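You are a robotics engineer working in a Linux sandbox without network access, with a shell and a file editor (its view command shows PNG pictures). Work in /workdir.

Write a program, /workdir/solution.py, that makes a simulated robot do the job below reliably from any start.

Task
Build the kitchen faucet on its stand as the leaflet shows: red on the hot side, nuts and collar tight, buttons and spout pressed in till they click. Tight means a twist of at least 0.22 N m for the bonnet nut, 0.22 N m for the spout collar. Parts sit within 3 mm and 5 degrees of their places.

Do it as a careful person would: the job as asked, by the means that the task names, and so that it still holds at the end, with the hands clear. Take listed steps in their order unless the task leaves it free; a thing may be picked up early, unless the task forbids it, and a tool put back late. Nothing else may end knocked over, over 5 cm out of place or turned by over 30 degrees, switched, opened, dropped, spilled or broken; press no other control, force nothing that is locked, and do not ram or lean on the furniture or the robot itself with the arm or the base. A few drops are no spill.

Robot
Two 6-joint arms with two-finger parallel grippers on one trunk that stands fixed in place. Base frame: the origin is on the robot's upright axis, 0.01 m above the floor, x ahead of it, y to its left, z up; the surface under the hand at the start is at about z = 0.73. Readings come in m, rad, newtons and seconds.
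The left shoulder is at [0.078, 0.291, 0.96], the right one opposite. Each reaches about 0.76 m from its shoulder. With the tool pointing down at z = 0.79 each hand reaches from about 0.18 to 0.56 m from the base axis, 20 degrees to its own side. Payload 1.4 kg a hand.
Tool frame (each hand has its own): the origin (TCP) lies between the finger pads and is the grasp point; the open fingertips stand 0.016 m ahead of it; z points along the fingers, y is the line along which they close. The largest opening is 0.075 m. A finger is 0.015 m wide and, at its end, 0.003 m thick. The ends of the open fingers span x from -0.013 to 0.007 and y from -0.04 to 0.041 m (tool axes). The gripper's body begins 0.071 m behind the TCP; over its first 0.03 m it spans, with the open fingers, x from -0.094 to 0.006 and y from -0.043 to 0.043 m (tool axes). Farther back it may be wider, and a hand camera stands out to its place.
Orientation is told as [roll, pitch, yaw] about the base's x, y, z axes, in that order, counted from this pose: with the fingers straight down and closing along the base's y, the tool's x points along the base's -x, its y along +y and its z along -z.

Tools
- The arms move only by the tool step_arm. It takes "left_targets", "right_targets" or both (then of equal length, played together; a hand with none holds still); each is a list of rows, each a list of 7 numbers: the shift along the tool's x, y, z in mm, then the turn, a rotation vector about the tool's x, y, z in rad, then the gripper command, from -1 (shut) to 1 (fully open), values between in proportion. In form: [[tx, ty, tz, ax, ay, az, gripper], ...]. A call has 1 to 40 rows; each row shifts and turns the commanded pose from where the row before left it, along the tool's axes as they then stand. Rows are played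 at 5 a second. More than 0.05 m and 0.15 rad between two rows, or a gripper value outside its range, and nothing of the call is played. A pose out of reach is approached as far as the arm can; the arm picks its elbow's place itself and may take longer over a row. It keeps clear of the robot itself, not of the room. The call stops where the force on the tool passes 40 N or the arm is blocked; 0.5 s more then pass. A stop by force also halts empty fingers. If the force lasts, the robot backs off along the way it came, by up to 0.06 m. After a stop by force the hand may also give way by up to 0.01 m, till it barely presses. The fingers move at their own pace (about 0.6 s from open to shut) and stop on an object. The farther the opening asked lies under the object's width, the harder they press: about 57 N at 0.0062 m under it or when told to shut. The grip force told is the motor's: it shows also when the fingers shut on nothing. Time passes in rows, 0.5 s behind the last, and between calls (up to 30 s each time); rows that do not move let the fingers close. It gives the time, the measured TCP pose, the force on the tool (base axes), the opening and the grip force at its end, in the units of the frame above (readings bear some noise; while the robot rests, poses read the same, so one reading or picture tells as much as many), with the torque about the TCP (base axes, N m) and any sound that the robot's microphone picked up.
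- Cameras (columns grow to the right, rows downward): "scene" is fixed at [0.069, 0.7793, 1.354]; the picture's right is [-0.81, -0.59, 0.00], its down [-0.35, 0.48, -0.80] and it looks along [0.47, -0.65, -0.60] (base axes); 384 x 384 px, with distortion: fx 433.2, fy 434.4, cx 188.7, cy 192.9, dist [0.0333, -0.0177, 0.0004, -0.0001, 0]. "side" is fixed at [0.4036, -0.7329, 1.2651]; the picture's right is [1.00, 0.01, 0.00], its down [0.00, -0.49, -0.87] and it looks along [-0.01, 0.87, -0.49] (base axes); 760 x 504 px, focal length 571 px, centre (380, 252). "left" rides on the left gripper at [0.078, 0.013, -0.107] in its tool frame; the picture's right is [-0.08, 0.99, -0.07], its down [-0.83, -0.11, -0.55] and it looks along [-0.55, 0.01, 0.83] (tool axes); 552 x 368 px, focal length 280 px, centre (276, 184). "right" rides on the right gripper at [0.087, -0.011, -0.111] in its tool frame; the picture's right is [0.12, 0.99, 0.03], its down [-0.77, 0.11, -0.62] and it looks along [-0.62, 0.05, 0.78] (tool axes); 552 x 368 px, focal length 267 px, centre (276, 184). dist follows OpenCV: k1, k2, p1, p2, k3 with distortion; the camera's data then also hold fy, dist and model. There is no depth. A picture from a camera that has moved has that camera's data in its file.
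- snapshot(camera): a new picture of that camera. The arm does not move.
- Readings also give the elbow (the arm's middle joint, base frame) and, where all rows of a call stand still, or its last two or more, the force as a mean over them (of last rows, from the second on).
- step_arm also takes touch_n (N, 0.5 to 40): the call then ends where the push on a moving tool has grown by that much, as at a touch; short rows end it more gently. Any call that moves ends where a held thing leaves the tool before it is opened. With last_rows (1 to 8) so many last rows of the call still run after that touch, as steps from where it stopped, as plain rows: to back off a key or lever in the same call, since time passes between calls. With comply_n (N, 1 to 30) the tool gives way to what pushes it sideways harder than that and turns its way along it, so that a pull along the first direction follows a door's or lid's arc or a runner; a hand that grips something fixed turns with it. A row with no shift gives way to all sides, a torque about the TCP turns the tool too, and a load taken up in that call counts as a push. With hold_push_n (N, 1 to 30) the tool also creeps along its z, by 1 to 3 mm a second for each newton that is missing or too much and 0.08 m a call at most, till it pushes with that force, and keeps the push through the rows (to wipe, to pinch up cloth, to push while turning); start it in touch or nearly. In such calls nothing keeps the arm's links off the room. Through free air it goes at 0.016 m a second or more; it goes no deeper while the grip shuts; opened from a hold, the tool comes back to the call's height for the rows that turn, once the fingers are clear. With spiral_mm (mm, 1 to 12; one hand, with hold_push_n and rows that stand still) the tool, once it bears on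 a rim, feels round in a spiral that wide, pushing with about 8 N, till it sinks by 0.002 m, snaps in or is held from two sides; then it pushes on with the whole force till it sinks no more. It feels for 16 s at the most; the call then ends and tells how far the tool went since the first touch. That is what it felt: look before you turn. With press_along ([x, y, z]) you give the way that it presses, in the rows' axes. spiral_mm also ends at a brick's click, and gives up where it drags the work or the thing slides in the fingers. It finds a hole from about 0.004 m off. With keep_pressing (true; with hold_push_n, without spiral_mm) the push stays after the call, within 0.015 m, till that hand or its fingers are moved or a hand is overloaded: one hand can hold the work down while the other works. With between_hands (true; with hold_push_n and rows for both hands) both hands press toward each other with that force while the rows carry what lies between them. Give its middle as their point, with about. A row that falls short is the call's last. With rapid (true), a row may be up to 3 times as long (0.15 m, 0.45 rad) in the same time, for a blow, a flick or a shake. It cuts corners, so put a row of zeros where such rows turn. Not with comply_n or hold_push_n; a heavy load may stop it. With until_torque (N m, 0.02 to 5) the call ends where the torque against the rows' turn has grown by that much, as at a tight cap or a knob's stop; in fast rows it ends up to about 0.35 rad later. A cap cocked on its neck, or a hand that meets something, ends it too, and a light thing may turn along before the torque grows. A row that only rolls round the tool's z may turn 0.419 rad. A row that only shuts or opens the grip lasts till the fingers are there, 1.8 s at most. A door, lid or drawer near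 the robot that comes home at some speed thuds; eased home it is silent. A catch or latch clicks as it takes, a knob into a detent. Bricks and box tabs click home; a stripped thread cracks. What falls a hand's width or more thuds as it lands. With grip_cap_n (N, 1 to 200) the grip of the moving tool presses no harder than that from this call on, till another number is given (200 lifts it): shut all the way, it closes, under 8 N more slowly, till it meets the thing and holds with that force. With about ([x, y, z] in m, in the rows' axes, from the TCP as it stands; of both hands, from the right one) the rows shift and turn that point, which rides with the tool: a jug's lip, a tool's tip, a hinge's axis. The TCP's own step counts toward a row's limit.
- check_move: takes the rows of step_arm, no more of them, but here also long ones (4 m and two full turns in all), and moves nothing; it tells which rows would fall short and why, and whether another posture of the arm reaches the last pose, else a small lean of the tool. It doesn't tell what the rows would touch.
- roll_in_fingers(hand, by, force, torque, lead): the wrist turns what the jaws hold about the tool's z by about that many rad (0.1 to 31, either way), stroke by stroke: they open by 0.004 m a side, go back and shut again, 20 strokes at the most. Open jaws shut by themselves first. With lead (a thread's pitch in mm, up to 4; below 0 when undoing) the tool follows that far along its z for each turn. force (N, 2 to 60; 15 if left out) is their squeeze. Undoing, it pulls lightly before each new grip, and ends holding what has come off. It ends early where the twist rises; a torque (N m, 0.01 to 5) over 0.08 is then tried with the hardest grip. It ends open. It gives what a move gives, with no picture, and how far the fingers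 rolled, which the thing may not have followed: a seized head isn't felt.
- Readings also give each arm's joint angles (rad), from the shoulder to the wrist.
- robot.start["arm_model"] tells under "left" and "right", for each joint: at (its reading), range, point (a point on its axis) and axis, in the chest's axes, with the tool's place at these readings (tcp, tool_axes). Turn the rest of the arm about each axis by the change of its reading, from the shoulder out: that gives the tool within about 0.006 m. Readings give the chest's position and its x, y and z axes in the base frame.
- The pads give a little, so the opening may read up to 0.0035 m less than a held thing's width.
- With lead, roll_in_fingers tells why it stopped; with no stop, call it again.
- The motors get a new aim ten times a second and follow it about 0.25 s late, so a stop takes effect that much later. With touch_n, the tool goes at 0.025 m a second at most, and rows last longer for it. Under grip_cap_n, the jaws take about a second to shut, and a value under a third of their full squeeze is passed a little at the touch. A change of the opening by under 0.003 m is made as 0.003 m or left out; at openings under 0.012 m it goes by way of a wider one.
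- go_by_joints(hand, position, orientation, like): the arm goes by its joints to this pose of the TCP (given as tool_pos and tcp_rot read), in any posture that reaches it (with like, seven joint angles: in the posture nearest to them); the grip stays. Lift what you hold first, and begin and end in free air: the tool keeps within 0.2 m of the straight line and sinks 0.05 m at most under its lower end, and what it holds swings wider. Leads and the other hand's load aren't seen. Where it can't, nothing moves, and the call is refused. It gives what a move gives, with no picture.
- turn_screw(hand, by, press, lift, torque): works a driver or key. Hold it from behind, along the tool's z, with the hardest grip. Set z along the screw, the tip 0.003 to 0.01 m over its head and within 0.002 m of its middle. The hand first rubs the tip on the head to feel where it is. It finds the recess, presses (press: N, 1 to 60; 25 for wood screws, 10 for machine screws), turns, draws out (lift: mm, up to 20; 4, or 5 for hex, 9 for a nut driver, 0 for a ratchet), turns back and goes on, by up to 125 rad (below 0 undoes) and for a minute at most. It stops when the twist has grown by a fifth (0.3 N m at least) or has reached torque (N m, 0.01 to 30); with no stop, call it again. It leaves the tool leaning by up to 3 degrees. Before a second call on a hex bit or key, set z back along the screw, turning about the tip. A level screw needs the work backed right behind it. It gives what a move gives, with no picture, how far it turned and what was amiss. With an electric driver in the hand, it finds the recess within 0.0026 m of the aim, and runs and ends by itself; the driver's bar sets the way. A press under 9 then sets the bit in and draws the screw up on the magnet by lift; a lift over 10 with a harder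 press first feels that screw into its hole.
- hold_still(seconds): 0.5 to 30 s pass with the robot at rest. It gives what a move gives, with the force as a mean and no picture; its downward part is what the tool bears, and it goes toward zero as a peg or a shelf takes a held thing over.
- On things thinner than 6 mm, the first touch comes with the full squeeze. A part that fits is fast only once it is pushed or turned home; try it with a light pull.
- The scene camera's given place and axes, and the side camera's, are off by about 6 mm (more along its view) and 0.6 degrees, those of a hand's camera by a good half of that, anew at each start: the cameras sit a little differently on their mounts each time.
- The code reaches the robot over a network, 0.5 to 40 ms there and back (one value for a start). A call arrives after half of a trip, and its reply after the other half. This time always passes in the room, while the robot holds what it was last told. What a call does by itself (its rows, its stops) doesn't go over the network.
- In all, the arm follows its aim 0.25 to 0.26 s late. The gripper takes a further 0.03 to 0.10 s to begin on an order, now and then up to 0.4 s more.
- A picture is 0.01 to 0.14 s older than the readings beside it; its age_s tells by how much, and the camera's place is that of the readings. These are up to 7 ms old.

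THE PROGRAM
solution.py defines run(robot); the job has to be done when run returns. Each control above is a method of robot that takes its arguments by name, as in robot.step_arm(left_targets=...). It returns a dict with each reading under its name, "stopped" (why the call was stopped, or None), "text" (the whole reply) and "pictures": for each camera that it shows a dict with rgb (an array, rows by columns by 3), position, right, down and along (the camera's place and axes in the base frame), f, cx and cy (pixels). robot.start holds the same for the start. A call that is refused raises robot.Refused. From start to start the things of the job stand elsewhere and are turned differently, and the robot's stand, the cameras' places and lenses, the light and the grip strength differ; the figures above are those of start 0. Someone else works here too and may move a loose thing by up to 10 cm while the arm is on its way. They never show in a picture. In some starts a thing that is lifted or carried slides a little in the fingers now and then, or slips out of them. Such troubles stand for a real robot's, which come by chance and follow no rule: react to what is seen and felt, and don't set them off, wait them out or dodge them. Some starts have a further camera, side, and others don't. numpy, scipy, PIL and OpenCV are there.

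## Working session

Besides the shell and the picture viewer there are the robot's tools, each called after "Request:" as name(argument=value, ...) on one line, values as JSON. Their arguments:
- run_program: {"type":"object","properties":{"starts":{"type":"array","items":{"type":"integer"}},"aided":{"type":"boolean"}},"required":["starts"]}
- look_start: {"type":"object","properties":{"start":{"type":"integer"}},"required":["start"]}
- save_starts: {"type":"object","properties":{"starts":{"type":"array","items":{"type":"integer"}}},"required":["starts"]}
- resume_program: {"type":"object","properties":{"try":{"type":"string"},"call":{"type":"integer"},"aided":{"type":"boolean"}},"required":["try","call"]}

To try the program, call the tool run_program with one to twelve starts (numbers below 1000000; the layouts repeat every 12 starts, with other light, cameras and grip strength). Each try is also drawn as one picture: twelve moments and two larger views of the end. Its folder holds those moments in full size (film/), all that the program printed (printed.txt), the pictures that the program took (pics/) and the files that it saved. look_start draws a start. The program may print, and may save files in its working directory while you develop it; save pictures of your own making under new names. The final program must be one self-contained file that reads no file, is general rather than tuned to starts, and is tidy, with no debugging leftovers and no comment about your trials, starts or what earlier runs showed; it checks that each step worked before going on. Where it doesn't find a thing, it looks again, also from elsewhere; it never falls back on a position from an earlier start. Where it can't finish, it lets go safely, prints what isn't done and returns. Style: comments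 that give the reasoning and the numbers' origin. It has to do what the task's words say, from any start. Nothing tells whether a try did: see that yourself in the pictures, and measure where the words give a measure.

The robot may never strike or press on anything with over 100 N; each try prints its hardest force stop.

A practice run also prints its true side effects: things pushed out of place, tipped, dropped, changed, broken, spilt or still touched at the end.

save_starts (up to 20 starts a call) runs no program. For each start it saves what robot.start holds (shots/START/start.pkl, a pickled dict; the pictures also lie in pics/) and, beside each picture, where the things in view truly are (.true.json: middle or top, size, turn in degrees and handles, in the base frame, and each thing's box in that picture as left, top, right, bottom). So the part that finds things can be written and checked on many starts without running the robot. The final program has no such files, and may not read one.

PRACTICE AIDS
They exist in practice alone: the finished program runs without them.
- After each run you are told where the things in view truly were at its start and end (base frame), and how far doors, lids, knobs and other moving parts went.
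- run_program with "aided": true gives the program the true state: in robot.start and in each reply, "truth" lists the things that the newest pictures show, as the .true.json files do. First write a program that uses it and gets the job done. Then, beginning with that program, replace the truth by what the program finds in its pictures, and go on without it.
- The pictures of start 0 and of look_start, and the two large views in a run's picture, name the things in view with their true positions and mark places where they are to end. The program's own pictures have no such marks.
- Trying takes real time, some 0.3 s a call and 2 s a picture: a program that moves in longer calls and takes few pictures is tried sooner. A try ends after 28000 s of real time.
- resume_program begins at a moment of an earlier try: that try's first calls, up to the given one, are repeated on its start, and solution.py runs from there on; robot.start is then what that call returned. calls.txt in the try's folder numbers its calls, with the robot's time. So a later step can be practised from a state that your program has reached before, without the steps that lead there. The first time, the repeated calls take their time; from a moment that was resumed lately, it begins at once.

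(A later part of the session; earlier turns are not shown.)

```bash
cd /workdir && cat src/80_hand.py
```

```text
# ---------------------------------------------------------------------------------------------
# Taking parts and fitting them
# ---------------------------------------------------------------------------------------------

def gauge(sideways, height, lean, yaw):
    """Takes a miss (shift, turn) to shares of the mm and degrees that are allowed."""
    return inv(np.sqrt(spread(sideways, height, lean, yaw)))


def within(gauge, miss):
    return np.abs(gauge @ miss).max() < 1


def steer(arm, point, miss, gauge):
    """Nudges those joints that promise to leave least of a miss at a point; each joint that
    moves adds its scatter."""
    J, miss, options = gauge @ jacobian(arm.base, arm.q, point), gauge @ miss, []
    for used in list(product((0, 1), repeat=6))[1:]:
        A = J * used
        change = np.linalg.solve(A.T @ A + np.eye(6) / 0.1 ** 2, A.T @ miss)
        scatter = norm(A.T) * (0.7 * SCATTER + 0.1 * np.abs(change))
        options.append((norm(np.r_[A @ change - miss, scatter]), change))
    arm.nudge(min(options, key=FIRST)[1])


def settle(arm, goal, gauge, tries=8):
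    """Corrects by the readings until the tool is at a pose."""
    for _ in range(tries):
        miss = gap(arm.tool, goal)
        if within(gauge, miss):
            break
        steer(arm, goal[:3, 3], miss, gauge)


def slipping(tool, part, shift, turn, roll):
    """The covariance of a held part's pose: between the pads it can only slide and swivel
    (by so many mm and degrees), or roll about its own axis."""
    x, y, z = tool[:3, :3].T
    modes = np.array([np.r_[x * shift * MM, 0, 0, 0], np.r_[z * shift * MM, 0, 0, 0],
                      carried(part.place - tool[:3, 3]) @ np.r_[0, 0, 0, y * np.radians(turn)],
                      np.r_[0, 0, 0, part.pose[:3, 2] * np.radians(roll)]])
    droop = 0.3 + 12 * abs((part.place - tool[:3, 3]) @ y)  # a part held by its end
    return modes.T @ modes + spread(0.4, 1.5 * droop, droop, droop)


def sight_loose(scene, arm, part, doubt):
    """Looks at a part on the table and puts it where it is seen. One fit finds it from no more
    than about 3 mm off, so there are several, from starts across the line of sight."""
    view, others = arm.look(), [thing for thing in scene.things if thing is not part]
    unsure, fits = spread(2, 2, 0.3 + (part.kind == "spout"), doubt), []
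    for step in sorted(product(range(-3, 4), repeat=2), key=norm):
        if norm(step) > doubt - 2 and max(fits, key=FIRST)[0] > LEAST_MERIT[part.kind]:
            break
        seen = part.at(pose(part.place + view.pose[:3, :2] @ step * 3.5 * MM, UP * yaw_of(part.pose)))
        fits.append((fit_loose(seen, [view], unsure, others) - 0.01 * norm(step), seen))
    merit, seen = max(fits, key=FIRST)
    dbg('  loose', part, f'{merit:.2f}', gap(part.pose, seen.pose) * 1000); note(view, seen)
    if merit < 0.85 * LEAST_MERIT[part.kind]:
        scene.lose(part)
        raise Trouble(f"the {part} is not where it was")
    change, part.pose = gap(part.pose, seen.pose), seen.pose
    if abs(change[5]) > 0.4:
        raise Trouble(f"the {part} is turned another way")


def sight_held(arm, view, others):
    """Finds the held part in a view, where it was in the fingers or where it has slid to."""
    part, hold, tips = arm.load, arm.hold, pose(0.7 * FINGERTIP[0])
    part.pose = view.tool @ hold
    merit = best = fit(part, [view], slipping(view.tool, part, 0.7, 0.4, 1.5), others)
    for swivel in np.arange(-6, 7) * 0.15 if merit < 0.85 * LEAST_MERIT[part.kind] else [0]:
        slid = part.at(view.tool @ tips @ spin(1, swivel) @ inv(tips) @ hold)
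        merit_slid = fit(slid, [view], slipping(view.tool, slid, 3, 4, 5), others)
        if merit_slid - 0.06 - 0.1 * abs(swivel) > best:
            dbg('  SLID', f'{merit:.2f} {merit_slid:.2f}', gap(part.pose, slid.pose) * 1000)
            merit, best = merit_slid, merit_slid - 0.06 - 0.1 * abs(swivel)
            part.pose, arm.hold = slid.pose, inv(view.tool) @ slid.pose
    return merit


def sight_grip(arm, others=()):
    """Finds out how the load really lies in the fingers."""
    view, part = arm.look(), arm.load
    part.pose = view.tool @ arm.hold
    merit = fit(part, [view], slipping(view.tool, part, 1.2, 0.7, 5), others)
    dbg('  held', f'{merit:.2f}', gap(arm.hold, inv(view.tool) @ part.pose) * 1000); note(view, part)
    arm.hold = inv(view.tool) @ part.pose


def grasp(scene, arm, part, grip):
    """Shuts the fingers on a part where it stands."""
    tool, opening = best_turn(scene, arm, part, part.pose, grip, draw_out(scene, part))[1:]
    planned = inv(grip.tool)
    part.pose, arm.grip = tool @ planned, grip

    def short_by(distance):
        return grip.backed(part.pose @ grip.tool, distance)

    scene.failed_tools.append(tool)  # until it has worked
    arm.set_grip(opening, wait=False)
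    travel(scene, arm, backed(arm, inverse(arm.base, tool), 0.045))
    sight_loose(scene, arm, part, 4)
    arm.follow(arm.line(short_by(0.025)))
    settle(arm, short_by(0.025), gauge(2.5, 8, 2, 2), 4)
    arm.follow(arm.line(short_by(3 * MM)))
    for _ in range(4):
        settle(arm, short_by(0), gauge(1.5, 1.5, 1.5, 1.5), 5)
        sight_loose(scene, arm, part, 2)
        miss = gap(arm.tool, short_by(0))
        dbg('  pick miss', miss * 1000)
        if within(gauge(2, 2, 2, 4), miss):
            break
    if not within(gauge(5, 5, 5, 10), miss):
        raise Trouble(f"the hand does not get to the {part}")
    hold = inv(arm.tool) @ part.pose
    scene.things.remove(part)
    arm.set_grip(0, grip_cap_n=200)
    dbg('  width', arm.width, grip.width)
    if abs(arm.width - grip.width) > 5 * MM:
        raise Trouble(f"the fingers shut to {arm.width / MM:.0f} mm on the {part}")
    # The pads centre the part and set it square to themselves.
    arm.hold = moved(planned, gap(planned, hold) * [1, 0, 1, 0, 1, 0])
    arm.load, arm.load_width = part, arm.width
    scene.failed_tools.pop()


def pick_up(scene, arm, part, grip):
    """Lifts a part. The hand strays by some millimetres as it rises, so it edges away from
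    what stands near, unless the part has to come out of a holder."""
    grasp(scene, arm, part, grip)
    start, aside = arm.tool, 0.012 * (part.kind not in ("cartridge", "plate", "spout"))
    goals = np.array([pose([x, y, draw_out(scene, part)]) @ start
                      for x, y in product((0, -aside, aside), repeat=2)])
    q = inverse(arm.base, goals)
    rooms = [min(room_along(scene, arm, each[None])[0], 0.015) if arm.slack(each) > 0 else -1
             for each in q]
    goal = goals[np.argmax(rooms)]
    for _ in range(3):
        if goal[2, 3] - arm.tool[2, 3] > 0.012:
            arm.follow(arm.line(goal), pace=0.3)
    dbg('  lift', gap(start, goal)[:3] * 1000, gap(start, arm.tool)[:3] * 1000)
    if goal[2, 3] - arm.tool[2, 3] > 0.03:
        arm.follow(arm.line(start), pace=0.3)
        scene.things.append(part)
        let_go(arm)
        scene.failed_tools.append(start)
        raise Trouble(f"the {part} jams in its holder")
    sight_grip(arm)


def hover(scene, arm, goal, rise, exact):
    """Carries the load to so far over a pose; returns the tool's pose down there."""
    as_held = copy(arm.grip)
    as_held.tool = inv(arm.hold)
    for grip in (arm.grip, as_held):
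        tool = best_turn(scene, arm, arm.load, goal, grip, rise, exact)[1]
        if tool is not None:
            tool = tool @ inv(grip.tool) @ as_held.tool
            if arm.slack(inverse(arm.base, lifted(tool, rise))) > -0.05:
                travel(scene, arm, inverse(arm.base, lifted(tool, rise)))
                return tool
    raise Trouble(f"the {arm.side} hand cannot bring the {arm.load} there")


def set_down(scene, arm, goal):
    """Lowers the load to a place, and 5 mm more, by which the heights may be off."""
    part, tool = arm.load, hover(scene, arm, goal, 0.03, False)
    arm.follow(arm.line(lifted(tool, 10 * MM)), pace=0.5)
    settle(arm, lifted(tool, 10 * MM), gauge(3, 6, 1.5, 1.5), 4)
    arm.follow(arm.line(lifted(arm.tool, tool[2, 3] - arm.tool[2, 3] - 5 * MM)), pace=0.1)
    there = arm.tool @ arm.hold
    part.pose = pose([*there[:2, 3], goal[2, 3]], UP * yaw_of(there))
    let_go(arm)
    scene.things.append(part)


def backed(arm, q, distance):
    """A posture with the open hand that far back on its way to a grip."""
    return (withdrawn if arm.grip and arm.grip.away[2] == -1 else raised)(arm, q, distance)


def let_go(arm):
    """Opens the fingers and draws them away."""
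    arm.load = None
    arm.relax()
    arm.set_grip(arm.width + 0.014)
    arm.follow([backed(arm, arm.q, far) for far in np.linspace(0, 0.04, 5)[1:]], pace=0.5)


def slide(scene, arm, part, tool, shift):
    """Presses the shut fingertips on a part and draws it over the table. They go a little
    behind its middle, or it would tip over its leading edge."""
    to_tool = tool[:3, 3] - part.place - 3.5 * MM * unit(shift)

    def over(height):
        return pose(part.place + to_tool - tool[:3, 3] + UP * height) @ tool

    arm.grip = None
    scene.failed_tools.append(tool)  # until it has worked
    arm.set_grip(0, wait=False)
    travel(scene, arm, raised(arm, inverse(arm.base, tool), 0.035))
    for doubt in (4, 2, 2):
        sight_loose(scene, arm, part, doubt)
        if doubt > 2:
            arm.follow(arm.line(over(7 * MM)))
        settle(arm, over(4 * MM), gauge(1.5, 3, 3, 3), 4)
    goal = over(-2 * MM)
    press = arm.effort(arm.q, -UP * 4)
    arm.follow(arm.line(goal), pace=0.1, lead=press)
    arm.follow(arm.line(pose(shift) @ goal), pace=0.08, lead=press + arm.effort(arm.q, 2 * unit(shift)))
    slid = (arm.tool - goal)[:3, 3] * [1, 1, 0]
    arm.follow([raised(arm, arm.q, height) for height in (0.01, 0.02, 0.03)], pace=0.5)
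    part.pose = pose(slid) @ part.pose
    dbg('SLIDE', shift * 1000, slid * 1000)
    sight_loose(scene, arm, part, 5)
    scene.failed_tools.pop()


def swivel(scene, arm, spout, grip, turn):
    """Turns the spout where it stands."""
    place = spout.place
    grasp(scene, arm, spout, grip)
    upright = pose((arm.tool @ arm.hold)[:3, 3])
    arm.follow([q for q in inverse(arm.base, upright @ spin(2, np.linspace(0, turn, 9)[1:])
                                   @ inv(upright) @ arm.tool) if arm.slack(q) > -0.1], pace=0.4)
    spout.pose = pose(place, UP * yaw_of(arm.tool @ arm.hold))
    scene.things.append(spout)
    let_go(arm)
```

```bash
cd /workdir && cat src/35_parts.py src/40_view.py src/60_find.py
```

```text
PITCH = 101.6  # mm between the valve bodies
SLAB, RIM = 42.0, 72.0  # mm from the table to the stand's top and to the bodies' rims


def make_shapes():
    """The kit at its largest size, measured in hand-camera pictures from all sides."""
    stand = Shape().box(-60, 60, -155, 155, 0, SLAB).rectangle(-60, 60, -155, 155, SLAB, spacing=3)
    plate = Shape().box(-29, 29, -131, 131, 0, 12)
    for y in (-PITCH, 0, PITCH):
        stand.drum(14.7, SLAB, RIM, y=y).hole(11.4 if y else 10, RIM, y=y)
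        plate.hole(15.35, 12, 0, y=y)
    for s in (-1, 1):
        plate.line((29 * s, -120 * s, 12), (29 * s, 120 * s, 12), spacing=3)
        plate.line((19 * s, 131 * s, 12), (-19 * s, 131 * s, 12))
    cartridge = Shape().drum(10, 0, 24).drum(7.2, 24, 40).drum(2.8, 53.6, 60.2)
    cartridge.box(-4.2, 4.2, -4.2, 4.2, 40, 52).box(-14.3, 14.3, -2.5, 2.5, 19, 24)
    cartridge.rectangle(-4.2, 4.2, -4.2, 4.2, 40).rectangle(-4.2, 4.2, -4.2, 4.2, 51.8)
    for s, z in product((-1, 1), (19, 24)):
        cartridge.lines([(10 * s, -2.5 * s, z), (14.3 * s, -2.5 * s, z), (14.3 * s, 2.5 * s, z),
                         (10 * s, 2.5 * s, z)], spacing=0.8)
    for x, y in product((-4.2, 4.2), repeat=2):
        cartridge.line((x, y, 40), (x, y, 52))
    nut = Shape().drum(19.25, 0, 18.2).circle(8, 18.2)
    collar = Shape().drum(21.7, 0, 19.6).turned([(21.7, 19.6), (17.9, 26)])
    collar.circle(17.9, 26).circle(10.4, 26)
    bell = Shape().turned([(25.9, 0), (24.4, 29), (20.95, 33.1)])
    bell.circle(25.9, 0).circle(24.4, 29).circle(20.95, 33.1).circle(8.45, 33.1)
    bell.line((0, 0, 0), (0, 0, 14), 25.5).line((0, 0, 14), (0, 0, 28), 24.9)
    lever = Shape().drum(19, 0, 9).turned([(19, 9), (16.9, 15.7)]).circle(16.9, 15.7)
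    lever.rectangle(-4.55, 4.55, -4.55, 4.55, 15.7).box(15, 69, -6, 6, 5, 12.5)
    lever.lines([(20, -5, 13.3), (68, -5, 13.3), (68, 5, 13.3), (20, 5, 13.3)])
    lever.line((20, 0, 9), (67, 0, 9), 7.2)
    button = Shape().drum(10.95, 0, 9).turned([(10.95, 9), (9, 10.85)]).circle(9, 10.85)
    spout = Shape().drum(8.25, 2, 26).circle(6.5, 0).drum(14, 26, 35).circle(11, 40.5)
    spout.turned([(14, 35), (11, 40.5)]).turned([(9.7, 40), (9.7, 113)]).drum(11, 90, 105, x=-110)
    for z in (6.5, 8.3, 13.5, 15.3):  # the two seals
        spout.circle(8.25, z)
    a = np.linspace(0, np.pi, 13)
    spout.lines(np.r_[[(0, 0, 41)], np.c_[55 * np.cos(a) - 55, 0 * a, 113 + 55 * np.sin(a)]],
                radius=9.7)
    ring = np.c_[np.cos(2 * a), np.sin(2 * a)] * 9.7
    for ends in zip(a, a[1:]):
        spout.solids.append(Solid(np.array([((55 + out) * np.cos(b) - 55, y, 113 + (55 + out)
                                             * np.sin(b)) for b in ends for out, y in ring]) * MM))
    block = Shape().turned([(42, 0), (42, 26)])  # a square one at any turn
    strip = Shape().box(-25, 25, -57, 57, 0, 9).rectangle(-25, 25, -57, 57, 9, spacing=2)
    strip.circle(10.7, 9, y=-30).circle(10.7, 9, y=30)
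    rest = Shape().box(-35, 35, -57, -45, 0, 12).box(-35, 35, 45, 57, 0, 12).box(-6, 6, -45, 45, 0, 6)
    fingers = Shape()
    for s in (-1, 1):
        fingers.lines([(x, s * y, z) for x, y, z in [
            (-42, 38.4, -29.5), (-16.5, 37.1, 0.8), (-3.5, 36.9, 14), (6.6, 37, 13.8),
            (6.6, 39.5, 14.1), (6.6, 44.3, -12.4), (6.6, 60.1, -50.5)]], spacing=0.8)
    return dict(stand=stand, plate=plate, cartridge=cartridge, nut=nut, collar=collar, bell=bell,
                lever=lever, button=button, spout=spout, block=block, strip=strip, rest=rest,
                fingers=fingers)


SHAPES = make_shapes()


# Each part's weight (N) and where it acts (mm).
WEIGHTS = {"plate": (1.5, (0, 0, 6)), "cartridge": (0.3, (0, 0, 20)), "nut": (0.3, (0, 0, 9)),
           "collar": (0.4, (0, 0, 12)), "bell": (0.4, (0, 0, 18)), "lever": (0.5, (12, 0, 8)),
           "button": (0.0, (0, 0, 5)), "spout": (2.0, (-35, 0, 105))}

# ---------------------------------------------------------------------------------------------
# Pictures
# ---------------------------------------------------------------------------------------------

class View:
    """A hand camera's picture with the camera's pose (columns: right, down, along)."""

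    def __init__(self, picture, arm):
        self.rgb = np.ascontiguousarray(picture["rgb"])
        self.f = picture["f"]
        self.centre = np.array([picture["cx"], picture["cy"]]) - 0.5  # in pixel indices
        if arm.mount is None:
            axes = np.column_stack([picture["right"], picture["down"], picture["along"]])
            arm.mount = inv(arm.told) @ pose(picture["position"], rotvec(axes))
        self.arm, self.readings, self.width = arm, arm.q - arm.offset, arm.width
        self.errors = np.zeros(6)  # of these very readings, as far as they are known
        self.place_camera()

    def place_camera(self):
        self.q = self.readings + self.arm.offset + self.errors
        self.pose = forward(self.arm.base, self.q) @ self.arm.mount

    @property
    def eye(self):
        return self.pose[:3, 3]

    @property
    def tool(self):
        return self.pose @ inv(self.arm.mount)

    def project(self, points):
        local = (points - self.eye) @ self.pose[:3, :3]
        return local[..., :2] / np.maximum(local[..., 2:], 0.01) * self.f + self.centre

    def rays(self, pixels):
        """Sight lines in the camera's own axes."""
        return unit(np.c_[(pixels - self.centre) / self.f, np.ones(len(pixels))])

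    def uncovered(self, solids):
        """1 where none of the solids, given by their corners, is in the picture."""
        bare = np.ones(self.rgb.shape[:2], np.uint8)
        for corners in solids:
            if ((corners - self.eye) @ self.pose[:3, 2]).min() > 0.01:
                outline = self.project(corners).round().astype(np.int32)
                cv2.fillConvexPoly(bare, cv2.convexHull(outline), 0)
        return bare

    @cached_property
    def free(self):
        """1 where the picture is not covered by the hand itself."""
        free = self.uncovered([apply(self.tool, corners) for corners in hand_solids(self.width)])
        return cv2.erode(free, np.ones((5, 5), np.uint8), borderValue=0)

    def shows(self, points):
        column, row = self.project(points).round().astype(int).T
        rows, columns = self.free.shape
        return self.free[row.clip(0, rows - 1), column.clip(0, columns - 1)] > 0

    @cached_property
    def marks(self):
        """SIFT features: their sight lines, their looks and roughly where they meet the table."""
        keys, looks = cv2.SIFT_create(1200, contrastThreshold=0.008).detectAndCompute(
            cv2.cvtColor(self.rgb, cv2.COLOR_RGB2GRAY), self.free)
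        if len(keys) < 20:
            return None
        rays = self.rays(np.array([k.pt for k in keys]) - 0.25)  # SIFT reports 1/4 px too much
        down = rays @ self.pose[:3, :3].T
        spots = self.eye + down * ((TABLE - self.eye[2]) / np.minimum(down[:, 2:], -0.15))
        return rays, np.sqrt(looks / looks.sum(axis=1, keepdims=True)), spots[:, :2]

    @cached_property
    def tones(self):
        """Log colours, whose differences are alike in light and shade."""
        return cv2.GaussianBlur(np.log(self.rgb.astype(np.float32) + 60), (0, 0), 0.6)

    def weighted(self, known):
        """The tones with a fourth channel: how well each pixel shows the table. What lies on
        the outline of a known thing is most likely that thing."""
        rows, columns = np.indices(self.free.shape)
        steep = -self.rays(np.c_[columns.ravel(), rows.ravel()]) @ self.pose[2, :3]
        bare = self.uncovered([apply(thing.pose, solid.points * thing.size)
                               for thing in known for solid in thing.shape.solids])
        weight = np.maximum(steep - 0.3, 0).reshape(rows.shape) ** 2 * self.free * (0.1 + bare)
        return np.dstack([self.tones, weight.astype(np.float32)])

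    @cached_property
    def gradients(self):
        return [cv2.Scharr(self.tones, -1, dx, 1 - dx, scale=1 / 32) for dx in (1, 0)]

    def slopes(self, pixels):
        pixels = pixels.astype(np.float32)
        return np.concatenate([cv2.remap(g, pixels, None, cv2.INTER_CUBIC)
                               for g in self.gradients], axis=-1)


# ---------------------------------------------------------------------------------------------
# Finding the things on the table
# ---------------------------------------------------------------------------------------------

class Plan:
    """The table seen from above: views projected onto a level plane and averaged, which
    leaves sharp only what lies at that plane's height."""

    def __init__(self, views, low, high, known=(), cell=1.25 * MM):
        self.views, self.low, self.cell = views, np.array(low), cell
        self.pictures = [view.weighted(known) for view in views]
        self.edge_maps = {}
        self.shape = tuple(np.ceil((np.array(high) - low) / cell).astype(int))

    def spot(self, index):
        return self.low + np.array(index) * self.cell

    def spots_every(self, step):
        return self.spot(np.dstack(np.indices(self.shape))[::step, ::step])

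    def mean(self, height, feature):
        """Near and steep views count most."""
        weights = np.zeros(self.shape + (1,), np.float32)
        total = weights * feature(np.zeros((8, 8, 3), np.float32))[0, 0]
        for view, picture in zip(self.views, self.pictures):
            ahead = view.eye[:2] + 0.3 * view.pose[:2, 2] - self.low
            a, b = (np.clip((ahead + s) / self.cell, 0, self.shape).astype(int) for s in (-0.33, 0.33))
            if (b - a).min() < 8:
                continue
            K = np.array([[view.f, 0, view.centre[0]], [0, view.f, view.centre[1]], [0, 0, 1]])
            M = K @ view.pose[:3, :3].T @ np.c_[[0, self.cell, 0], [self.cell, 0, 0],
                                               np.r_[self.spot(a), height] - view.eye]
            flat = cv2.warpPerspective(picture, M, (b - a)[::-1].tolist(),
                                       flags=cv2.INTER_LINEAR | cv2.WARP_INVERSE_MAP)
            found = feature(np.ascontiguousarray(flat[..., :3])) * flat[..., 3:]
            total[a[0]:b[0], a[1]:b[1]] += found
            weights[a[0]:b[0], a[1]:b[1]] += flat[..., 3:]
        return total / (weights + 0.05), weights[..., 0]

    def edges(self, height):
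        """Edges as vectors at twice their angle, so that light-dark and dark-light add up."""
        def doubled(tones):
            gx, gy = (cv2.Scharr(tones, -1, d, 1 - d, scale=1 / 32) for d in (0, 1))
            v = cv2.merge([cv2.transform(c, np.ones((1, 3))) for c in (gx * gx - gy * gy, 2 * gx * gy)])
            size = np.sqrt(cv2.magnitude(*cv2.split(v)))[..., None]
            return v / (size * (size + 2 * EDGE_CONTRAST) + 1e-9)

        if height not in self.edge_maps:
            self.edge_maps[height] = self.mean(height, doubled)[0]
        return self.edge_maps[height]

    def match(self, height, points, angles):
        """How well an outline (points, and the angles of their normals) about each cell lies
        on edges. Straight grain averages out."""
        n = int(norm(points).max() / self.cell) + 3
        cells = np.stack(np.mgrid[-n:n + 1, -n:n + 1], axis=-1)
        near = np.exp(-norm(cells[:, :, None] - points / self.cell) ** 2)
        return sum(cv2.filter2D(self.edges(height)[..., k], -1, near @ wave(2 * angles) / near.sum())
                   for k, wave in enumerate((np.cos, np.sin)))

    def rings(self, height, radius):
        a = np.arange(90) * np.pi / 45
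        return self.match(height, radius * np.c_[np.cos(a), np.sin(a)], a)

    def squares(self, height, half):
        along, sides = (v.ravel() for v in np.meshgrid(np.linspace(-1, 1, 30), np.arange(4) * np.pi / 2))
        return np.max([self.match(height, half * np.c_[np.cos(a) - along * np.sin(a),
                                                       np.sin(a) + along * np.cos(a)], a)
                       for a in sides + np.radians(np.arange(0, 90, 7.5))[:, None]], axis=0)

    def patches(self, height, hue):
        """By how much a spot of a button's size has more of a hue than what is round it."""
        mean, weights = self.mean(height, lambda tones: (tones @ np.float32(hue))[..., None])
        spot, around = (cv2.GaussianBlur(mean[..., 0] * (weights + 0.05), (0, 0), r / self.cell)
                        / (cv2.GaussianBlur(weights, (0, 0), r / self.cell) + 1e-3)
                        for r in (4 * MM, 14 * MM))
        return (spot - around) * weights / (weights + 0.05)

    def summits(self, score, count):
        index = np.argwhere((score == ndimage.maximum_filter(score, 15)) & (score > 0.02))
        return self.spot(index[np.argsort(-score[tuple(index.T)])[:count]])

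    def rows_of_three(self, score, pitch):
        """The middles and yaws, best first, of three summits in a row."""
        score, found = ndimage.maximum_filter(score, 7) + 0.2 * score, []
        yaws = np.radians(np.arange(-90, 90, 0.5))
        ways = np.c_[-np.sin(yaws), np.cos(yaws)] * pitch
        for spot in self.summits(score, 12):
            three = [ndimage.map_coordinates(score, (spot + s * ways - self.low).T / self.cell,
                                             order=1) for s in (-1, 0, 1)]
            merit = np.min(three, axis=0) + np.mean(three, axis=0)
            found.append((merit.max(), spot, [yaws[merit.argmax()]]))
        return [each[1:] for each in sorted(found, key=lambda each: -each[0])]


TABLE_AREA = (-0.1, -1.0), (0.9, 1.0)  # all that the hands can reach, and a little more


def table_height(views):
    """The height at which the views agree best on the wood's grain."""
    def grain(tones):
        grey = tones[..., 1]
        return np.clip(grey - cv2.blur(grey, (7, 7)), -0.01, 0.01)[..., None]

    plan, heights = Plan(views, *TABLE_AREA, cell=2 * MM), TABLE + np.arange(-24, 25, 3) * MM
    sharp = []
    for height in heights:
        mean, weights = plan.mean(height, grain)
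        sharp.append(np.average(mean[..., 0] ** 2, weights=weights ** 2))
    top = np.maximum(np.array(sharp) - np.sort(sharp)[-4], 0)
    return np.average(heights, weights=top)


# The circles (radius, height over the table; mm) by which each kind stands out from above.
RINGS = {"stand": [(15, 70), (10, 70)], "plate": [(15.3, 24)], "nut": [(19.1, 18), (7.7, 18)],
         "collar": [(17.8, 26), (10.2, 26), (21.4, 18)], "lever": [(16.9, 16), (5.2, 16), (19, 9)],
         "bell": [(20.8, 33), (8.1, 33), (24.2, 29)], "strip": [(10.7, 9)]}
HUES = {"red": (1, -0.8, -0.2), "blue": (-0.8, -0.2, 1)}
# The turn after which a part looks the same; the others are round.
PERIODS = {"cartridge": np.pi, "lever": 2 * np.pi, "spout": 2 * np.pi, "plate": np.pi}
REST = 12  # mm, the height of the two rests under the plate
# The merit that a fit must have: between that of the thing itself and that of its look-alikes.
LEAST_MERIT = {"stand": 0.4, "plate": 0.53, "strip": 0.5, "nut": 0.52, "button": 0.45,
               "collar": 0.41, "lever": 0.39, "bell": 0.36, "spout": 0.32, "cartridge": 0.33}


def yaws_of(kind):
    """The turns to try; a fit finds its way from the nearest."""
    return np.arange(0, PERIODS.get(kind, 0.01), 0.2 if kind == "cartridge" else 0.1)


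def has_colour(thing, views):
    """Whether its body has more of its hue than the wood round it."""
    more = [-1.0]
    for view in views:
        if view.shows(thing.point(0, 0, 9)[None])[0]:
            column, row = view.project(thing.point(0, 0, 9)).round().astype(int)
            hue = view.tones @ np.float32(HUES[thing.colour])
            more.append(hue[row - 2:row + 3, column - 2:column + 3].mean() - np.median(hue))
    return max(more) > 0.1


class Scene:
    """What is known of the table and the things on it."""

    def __init__(self, arms, views):
        self.arms, self.views, self.things, self.fitted = arms, views, [], []
        self.size = 0.97  # kits come some percent smaller than the measured one
        self.rays = matched_rays(views)
        calibrate(arms, views, self.rays)
        self.table = table_height(views)
        # The shelf and the arms' feet, as wide as check_move finds them.
        robot = Shape().box(-150, 177, -447, 447, 795, 872)
        for arm in arms:
            robot.turned([(74, 860), (74, 1050)], *arm.foot[:2] / MM)
        self.robot, self.tall_things = robot.solids, []
        self.stand = self.table_spots = None
        self.wanted = Counter([("strip", None)] + [step[:2] for step in STEPS])
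        self.last_seen, self.failed_tools = {}, []
        self.find_stand()

    def guesses(self, plan, kind, colour=None):
        """Spots that look like the thing from above, each with the yaws worth trying."""
        mm = MM * self.size
        if colour:
            score = plan.patches(self.table + (9 if kind == "button" else 20) * mm, HUES[colour])
        elif kind == "spout":  # by the block that it stands in
            score = plan.squares(self.table + 26 * mm, 30 * mm)
        else:
            each = [plan.rings(self.table + h * mm, r * mm) for r, h in RINGS[kind]]
            score = (np.mean(each, axis=0) + np.min(each, axis=0)) / 2
        if kind in ("stand", "plate"):
            return plan.rows_of_three(score, PITCH * mm)[:2]
        if kind == "strip":
            return [((a + b) / 2, [-np.arctan2(*(a - b))])
                    for a, b in combinations(plan.summits(score, 8), 2)
                    if abs(norm(a - b) - 60 * mm) < 5 * mm]
        return [(spot, yaws_of(kind)) for spot in plan.summits(score, 3 if kind == "spout" else 7)]

    def best_views(self, thing, views, count):
        """The nearest views that show most of a thing."""
        near = sorted([view for view in views if view.shows(thing.marks).any()],
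                      key=lambda view: norm(view.eye - thing.place))[:2 * count]
        worth = [len(seen) / seen.most / norm(view.eye - thing.place) ** 2
                 for view in near for seen in [Sighting(thing, view, self.things)]]
        return [near[k] for k in np.argsort(worth)[::-1][:count] if worth[k] > 0.3 * max(worth)]

    def find_stand(self):
        """The views still disagree by millimetres, so each judges by itself. The stand's long
        edges then make the calibration good enough for the small things."""
        tried = []
        for (spot, yaws), size in product(self.guesses(Plan(self.views, *TABLE_AREA), "stand"),
                                          (0.94, 0.97, 1.0)):
            stand = Thing("stand", pose([*spot, self.table], UP * yaws[0]), size)
            merits = [fit(copy(stand), [view], spread(3, 3, 0.3, 0.7))
                      for view in self.best_views(stand, self.views, 6)]
            tried.append((np.mean(merits + [0]), stand))
        self.stand = max(tried, key=FIRST)[1]
        self.things, self.size = [self.stand], self.stand.size
        self.adjust(seek=(5, 3, 2))
        views = self.best_views(self.stand, self.views, 6)
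        dbg('  stand', [round(t[0], 2) for t in tried], merit_of([Sighting(self.stand, view) for view in views]))
        if merit_of([Sighting(self.stand, view) for view in views]) < LEAST_MERIT["stand"]:
            raise Trouble("the stand is not to be seen")

    def find(self, views, area=TABLE_AREA):
        """Adds the missing things that the views show to the known ones. Returns the places
        worth another look: near misses, then blind spots."""
        plan, groups, tried = Plan(views, *area, self.things), [], []
        for kind, colour in self.missing:
            height = self.table + (kind == "plate") * REST * MM * self.size
            groups += [[Thing(kind, pose([*spot, height], UP * yaw), self.size, colour)
                        for yaw in yaws] for spot, yaws in self.guesses(plan, kind, colour)]
        for group in groups:
            kind, best = group[0].kind, self.best_views(group[0], views, 5)
            under = self.support(group[0])
            thing = likeliest(group, best[:3], under)
            doubt = spread(3 if kind == "cartridge" else 1.5, 0.8, 0.05 + (kind == "spout"), 4)
            merit = fit_loose(thing, best, doubt, self.things + under)
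            if not thing.colour or has_colour(thing, best):
                tried.append((merit / LEAST_MERIT[kind], thing))
        tried.sort(key=lambda each: -each[0] * LEAST_MERIT[each[1].kind])
        for merit, thing in tried:
            if merit > 1 and thing.name in self.missing and self.has_room(thing):
                dbg('  found', thing, f'{merit:.2f}', thing.place * 1000)
                self.things.append(thing)
        near_misses = [thing.place[:2] for merit, thing in tried
                       if merit > 0.75 and thing.name in self.missing and self.has_room(thing)]
        spots = plan.spots_every(16).reshape(-1, 2)
        seen = ndimage.uniform_filter(plan.mean(self.table, np.sign)[1], 32)[::16, ::16].ravel()
        reach = cdist(spots, [arm.foot[:2] for arm in self.arms]).min(axis=1)
        in_reach = (reach < 0.72) & ((spots[:, 0] > 0.19) | (np.abs(spots[:, 1]) > 0.48))
        order = np.argsort(seen + 2 * norm(spots - self.stand.place[:2]) ** 2)
        return near_misses + list(spots[order][in_reach[order]])

    def hot_side(self):
        """Reads the stand's labels by their colour and turns its frame so that they lie in
        front (-x). Returns the side (+1 or -1 along y) of the red one."""
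        patch = np.array(list(product(range(37, 56), range(80, 124), [SLAB]))) * MM * self.size
        inks = {}  # by how much the letters' red, green and blue are brighter than the stand
        for x, y in product((-1, 1), repeat=2):
            points, found = apply(self.stand.pose, patch * [x, y, 1]), []
            for view in self.best_views(self.stand, self.views, 10):
                shown = view.shows(points) & ~np.any(
                    [thing.hides(points + UP * MM, view.eye, 0) for thing in self.things], axis=0)
                if shown.mean() > 0.9:
                    column, row = view.project(points[shown]).round().astype(int).T
                    tones = view.tones[row, column]
                    letters = tones.sum(axis=1) >= np.percentile(tones.sum(axis=1), 80)
                    found.append(tones[letters].mean(axis=0) - tones[~letters].mean(axis=0))
            inks[x, y] = np.median(found or [np.zeros(3)], axis=0)
        front = max((-1, 1), key=lambda x: (inks[x, -1] + inks[x, 1]).sum())
        hot = max((1, -1), key=lambda y: inks[front, y] @ [1, 0, -1])
        dbg('labels', front, hot, [(v * 100).round() for v in inks.values()])
        self.stand.pose = self.stand.pose @ spin(2, np.pi * (front > 0))
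        return -front * hot

    def find_table_spots(self):
        """What lies between the things, or close by them, is sure to be table."""
        between = Solid([thing.place + s * UP for thing in self.things for s in (-1, 1)])
        spots = np.array(list(product(*map(np.arange, *TABLE_AREA, (0.016, 0.016)), [self.table])))
        self.table_spots = spots[between.distance(spots) < 0.02]

    def support(self, thing):
        """The block or rest, if any, that a thing has under it on the table."""
        kind, height = dict(spout="block", plate="rest").get(thing.kind), thing.place[2] - self.table
        return [Thing(kind, lifted(thing.pose, -height), thing.size)] if kind and height < 0.02 else []

    @property
    def missing(self):
        known = self.things + [arm.load for arm in self.arms if arm.load]
        return list(self.wanted - Counter(thing.name for thing in known))

    def shift(self, part, fitted):
        """Counts a part among the pieces of the stand from now on, or among the loose things."""
        (self.things if fitted else self.fitted).remove(part)
        (self.fitted if fitted else self.things).append(part)
        self.wanted[part.name] += -1 if fitted else 1
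        self.stand.shape = SHAPES["stand"]
        for piece in self.fitted:
            self.stand.shape = self.stand.carrying(piece).shape

    def lose(self, thing):
        if thing in self.things:
            self.things.remove(thing)
        self.last_seen[thing.name] = thing

    @property
    def headroom(self):
        """The height of the tallest thing whose place is not known."""
        return max([SHAPES[kind].skin[:, 2].max() for kind, _ in self.missing], default=0.0)

    def has_room(self, thing):
        core = np.array([thing.point(0, 0, z) for z in (5, 15)])
        return all(other.distance(core).min() > 4 * MM for other in self.things
                   if {thing.kind, other.kind} != {"block", "spout"})

    def clearance(self, points, but=None, far=0.03):
        """How far points (in the last but one axis) keep from the things and the robot."""
        least = np.min([solid.distance(points) for solid in self.robot + self.tall_things], axis=0)
        middle = points.reshape(-1, 3).mean(axis=0)
        within = norm(points - middle).max() + far
        lost = [self.last_seen[name] for name in self.missing if name in self.last_seen]
        for thing in self.things + lost:
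            if thing is not but and norm(thing.place - middle) < within + thing.shape.radius:
                least = np.minimum(least, thing.distance(points, far))
        return least.min(axis=-1)

    def find_tall_things(self):
        """Whatever else stands high on the table, such as the leaflet, is only to be kept clear
        of: its hull is taken from the spots where matched sight lines meet."""
        self.tall_things = []
        first, ray_a, second, ray_b = self.rays
        poses = np.array([view.pose for view in self.views])
        a = np.einsum("nij,nj->ni", poses[first, :3, :3], ray_a)
        b = np.einsum("nij,nj->ni", poses[second, :3, :3], ray_b)
        between, across = poses[second, :3, 3] - poses[first, :3, 3], np.cross(a, b)
        depth = (np.cross(between, b) * across).sum(axis=1) / norm(across) ** 2
        spots = poses[first, :3, 3] + a * depth[:, None]
        spots = spots[(norm(across) > 0.15) & (np.abs((between * unit(across)).sum(axis=1)) < MM)
                      & (depth > 0.15) & (spots[:, 2] > self.table + 0.015)]
        spots = spots[self.clearance(spots[:, None]) > 0.015]
        near = cdist(spots, spots)
        dense = (near < 0.03).sum(axis=1) > 6
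        count, label = connected_components(near[dense][:, dense] < 0.05)
        for group in (spots[dense][label == k] for k in range(count)):
            if len(group) > 30 and norm(np.ptp(group, axis=0)) > 0.05:
                self.tall_things.append(Solid(np.r_[group, group * [1, 1, 0] + UP * self.table]))

    def adjust(self, seek=(), reaches=(2, 1.5, 1, 1)):
        """Refines the arms' calibration, the table's height, the kit's size and the things'
        places together: all things stand upright on one level table and are of one size.

        seek: for the first rounds, how far (mm) to search for each thing in each view."""
        for thing in self.things:
            height = self.table + (thing.kind == "plate") * REST * MM * self.size
            thing.pose = pose([*thing.place[:2], height], UP * yaw_of(thing.pose))
        adjustment = Adjustment(self.arms, self.views,
                                [0.02, 0.03] + [0.02, 0.02, 0.1] * len(self.things))
        first, count = adjustment.first, len(adjustment.doubt)
        for turn, (far, reach) in enumerate([(far, 2) for far in seek] + [(0, r) for r in reaches]):
            if turn <= len(seek):
                seen = [(k, n, Sighting(thing, view, self.things))
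                        for k, view in enumerate(self.views) for n, thing in enumerate(self.things)
                        if norm(thing.place - view.eye) < 0.6 and thing.kind not in ("spout", "strip", "block")]
            H, g = adjustment.meeting(self.rays, 0.7)
            for k, n, sighting in seen:
                thing = sighting.thing = self.things[n]
                if len(sighting) < (100 if far else 15):
                    continue
                if far:
                    step = search([sighting], spread(far, far / 3, 0.1, far / 10))
                    sighting.thing = thing.at(moved(thing.pose, step))
                dH, dg = sighting.equations(reach)
                dg += dH[:, :6] @ gap(thing.pose, sighting.thing.pose)
                link = np.zeros((7, count))
                link[:6] = -carried(thing.place - sighting.view.eye) @ adjustment.link(k)
                link[[2, 6, 0, 1, 5], first + np.r_[0, 1, 2 + 3 * n + np.arange(3)]] = 1
                H, g = H + link.T @ dH @ link, g + link.T @ dg
            step = adjustment.step(H, g)
            self.table, self.size = self.table + step[0], self.size * (1 + step[1])
            for thing, (x, y, yaw) in zip(self.things, step[2:].reshape(-1, 3)):
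                thing.pose = moved(thing.pose, [x, y, step[0], 0, 0, yaw])
                thing.size = self.size
```

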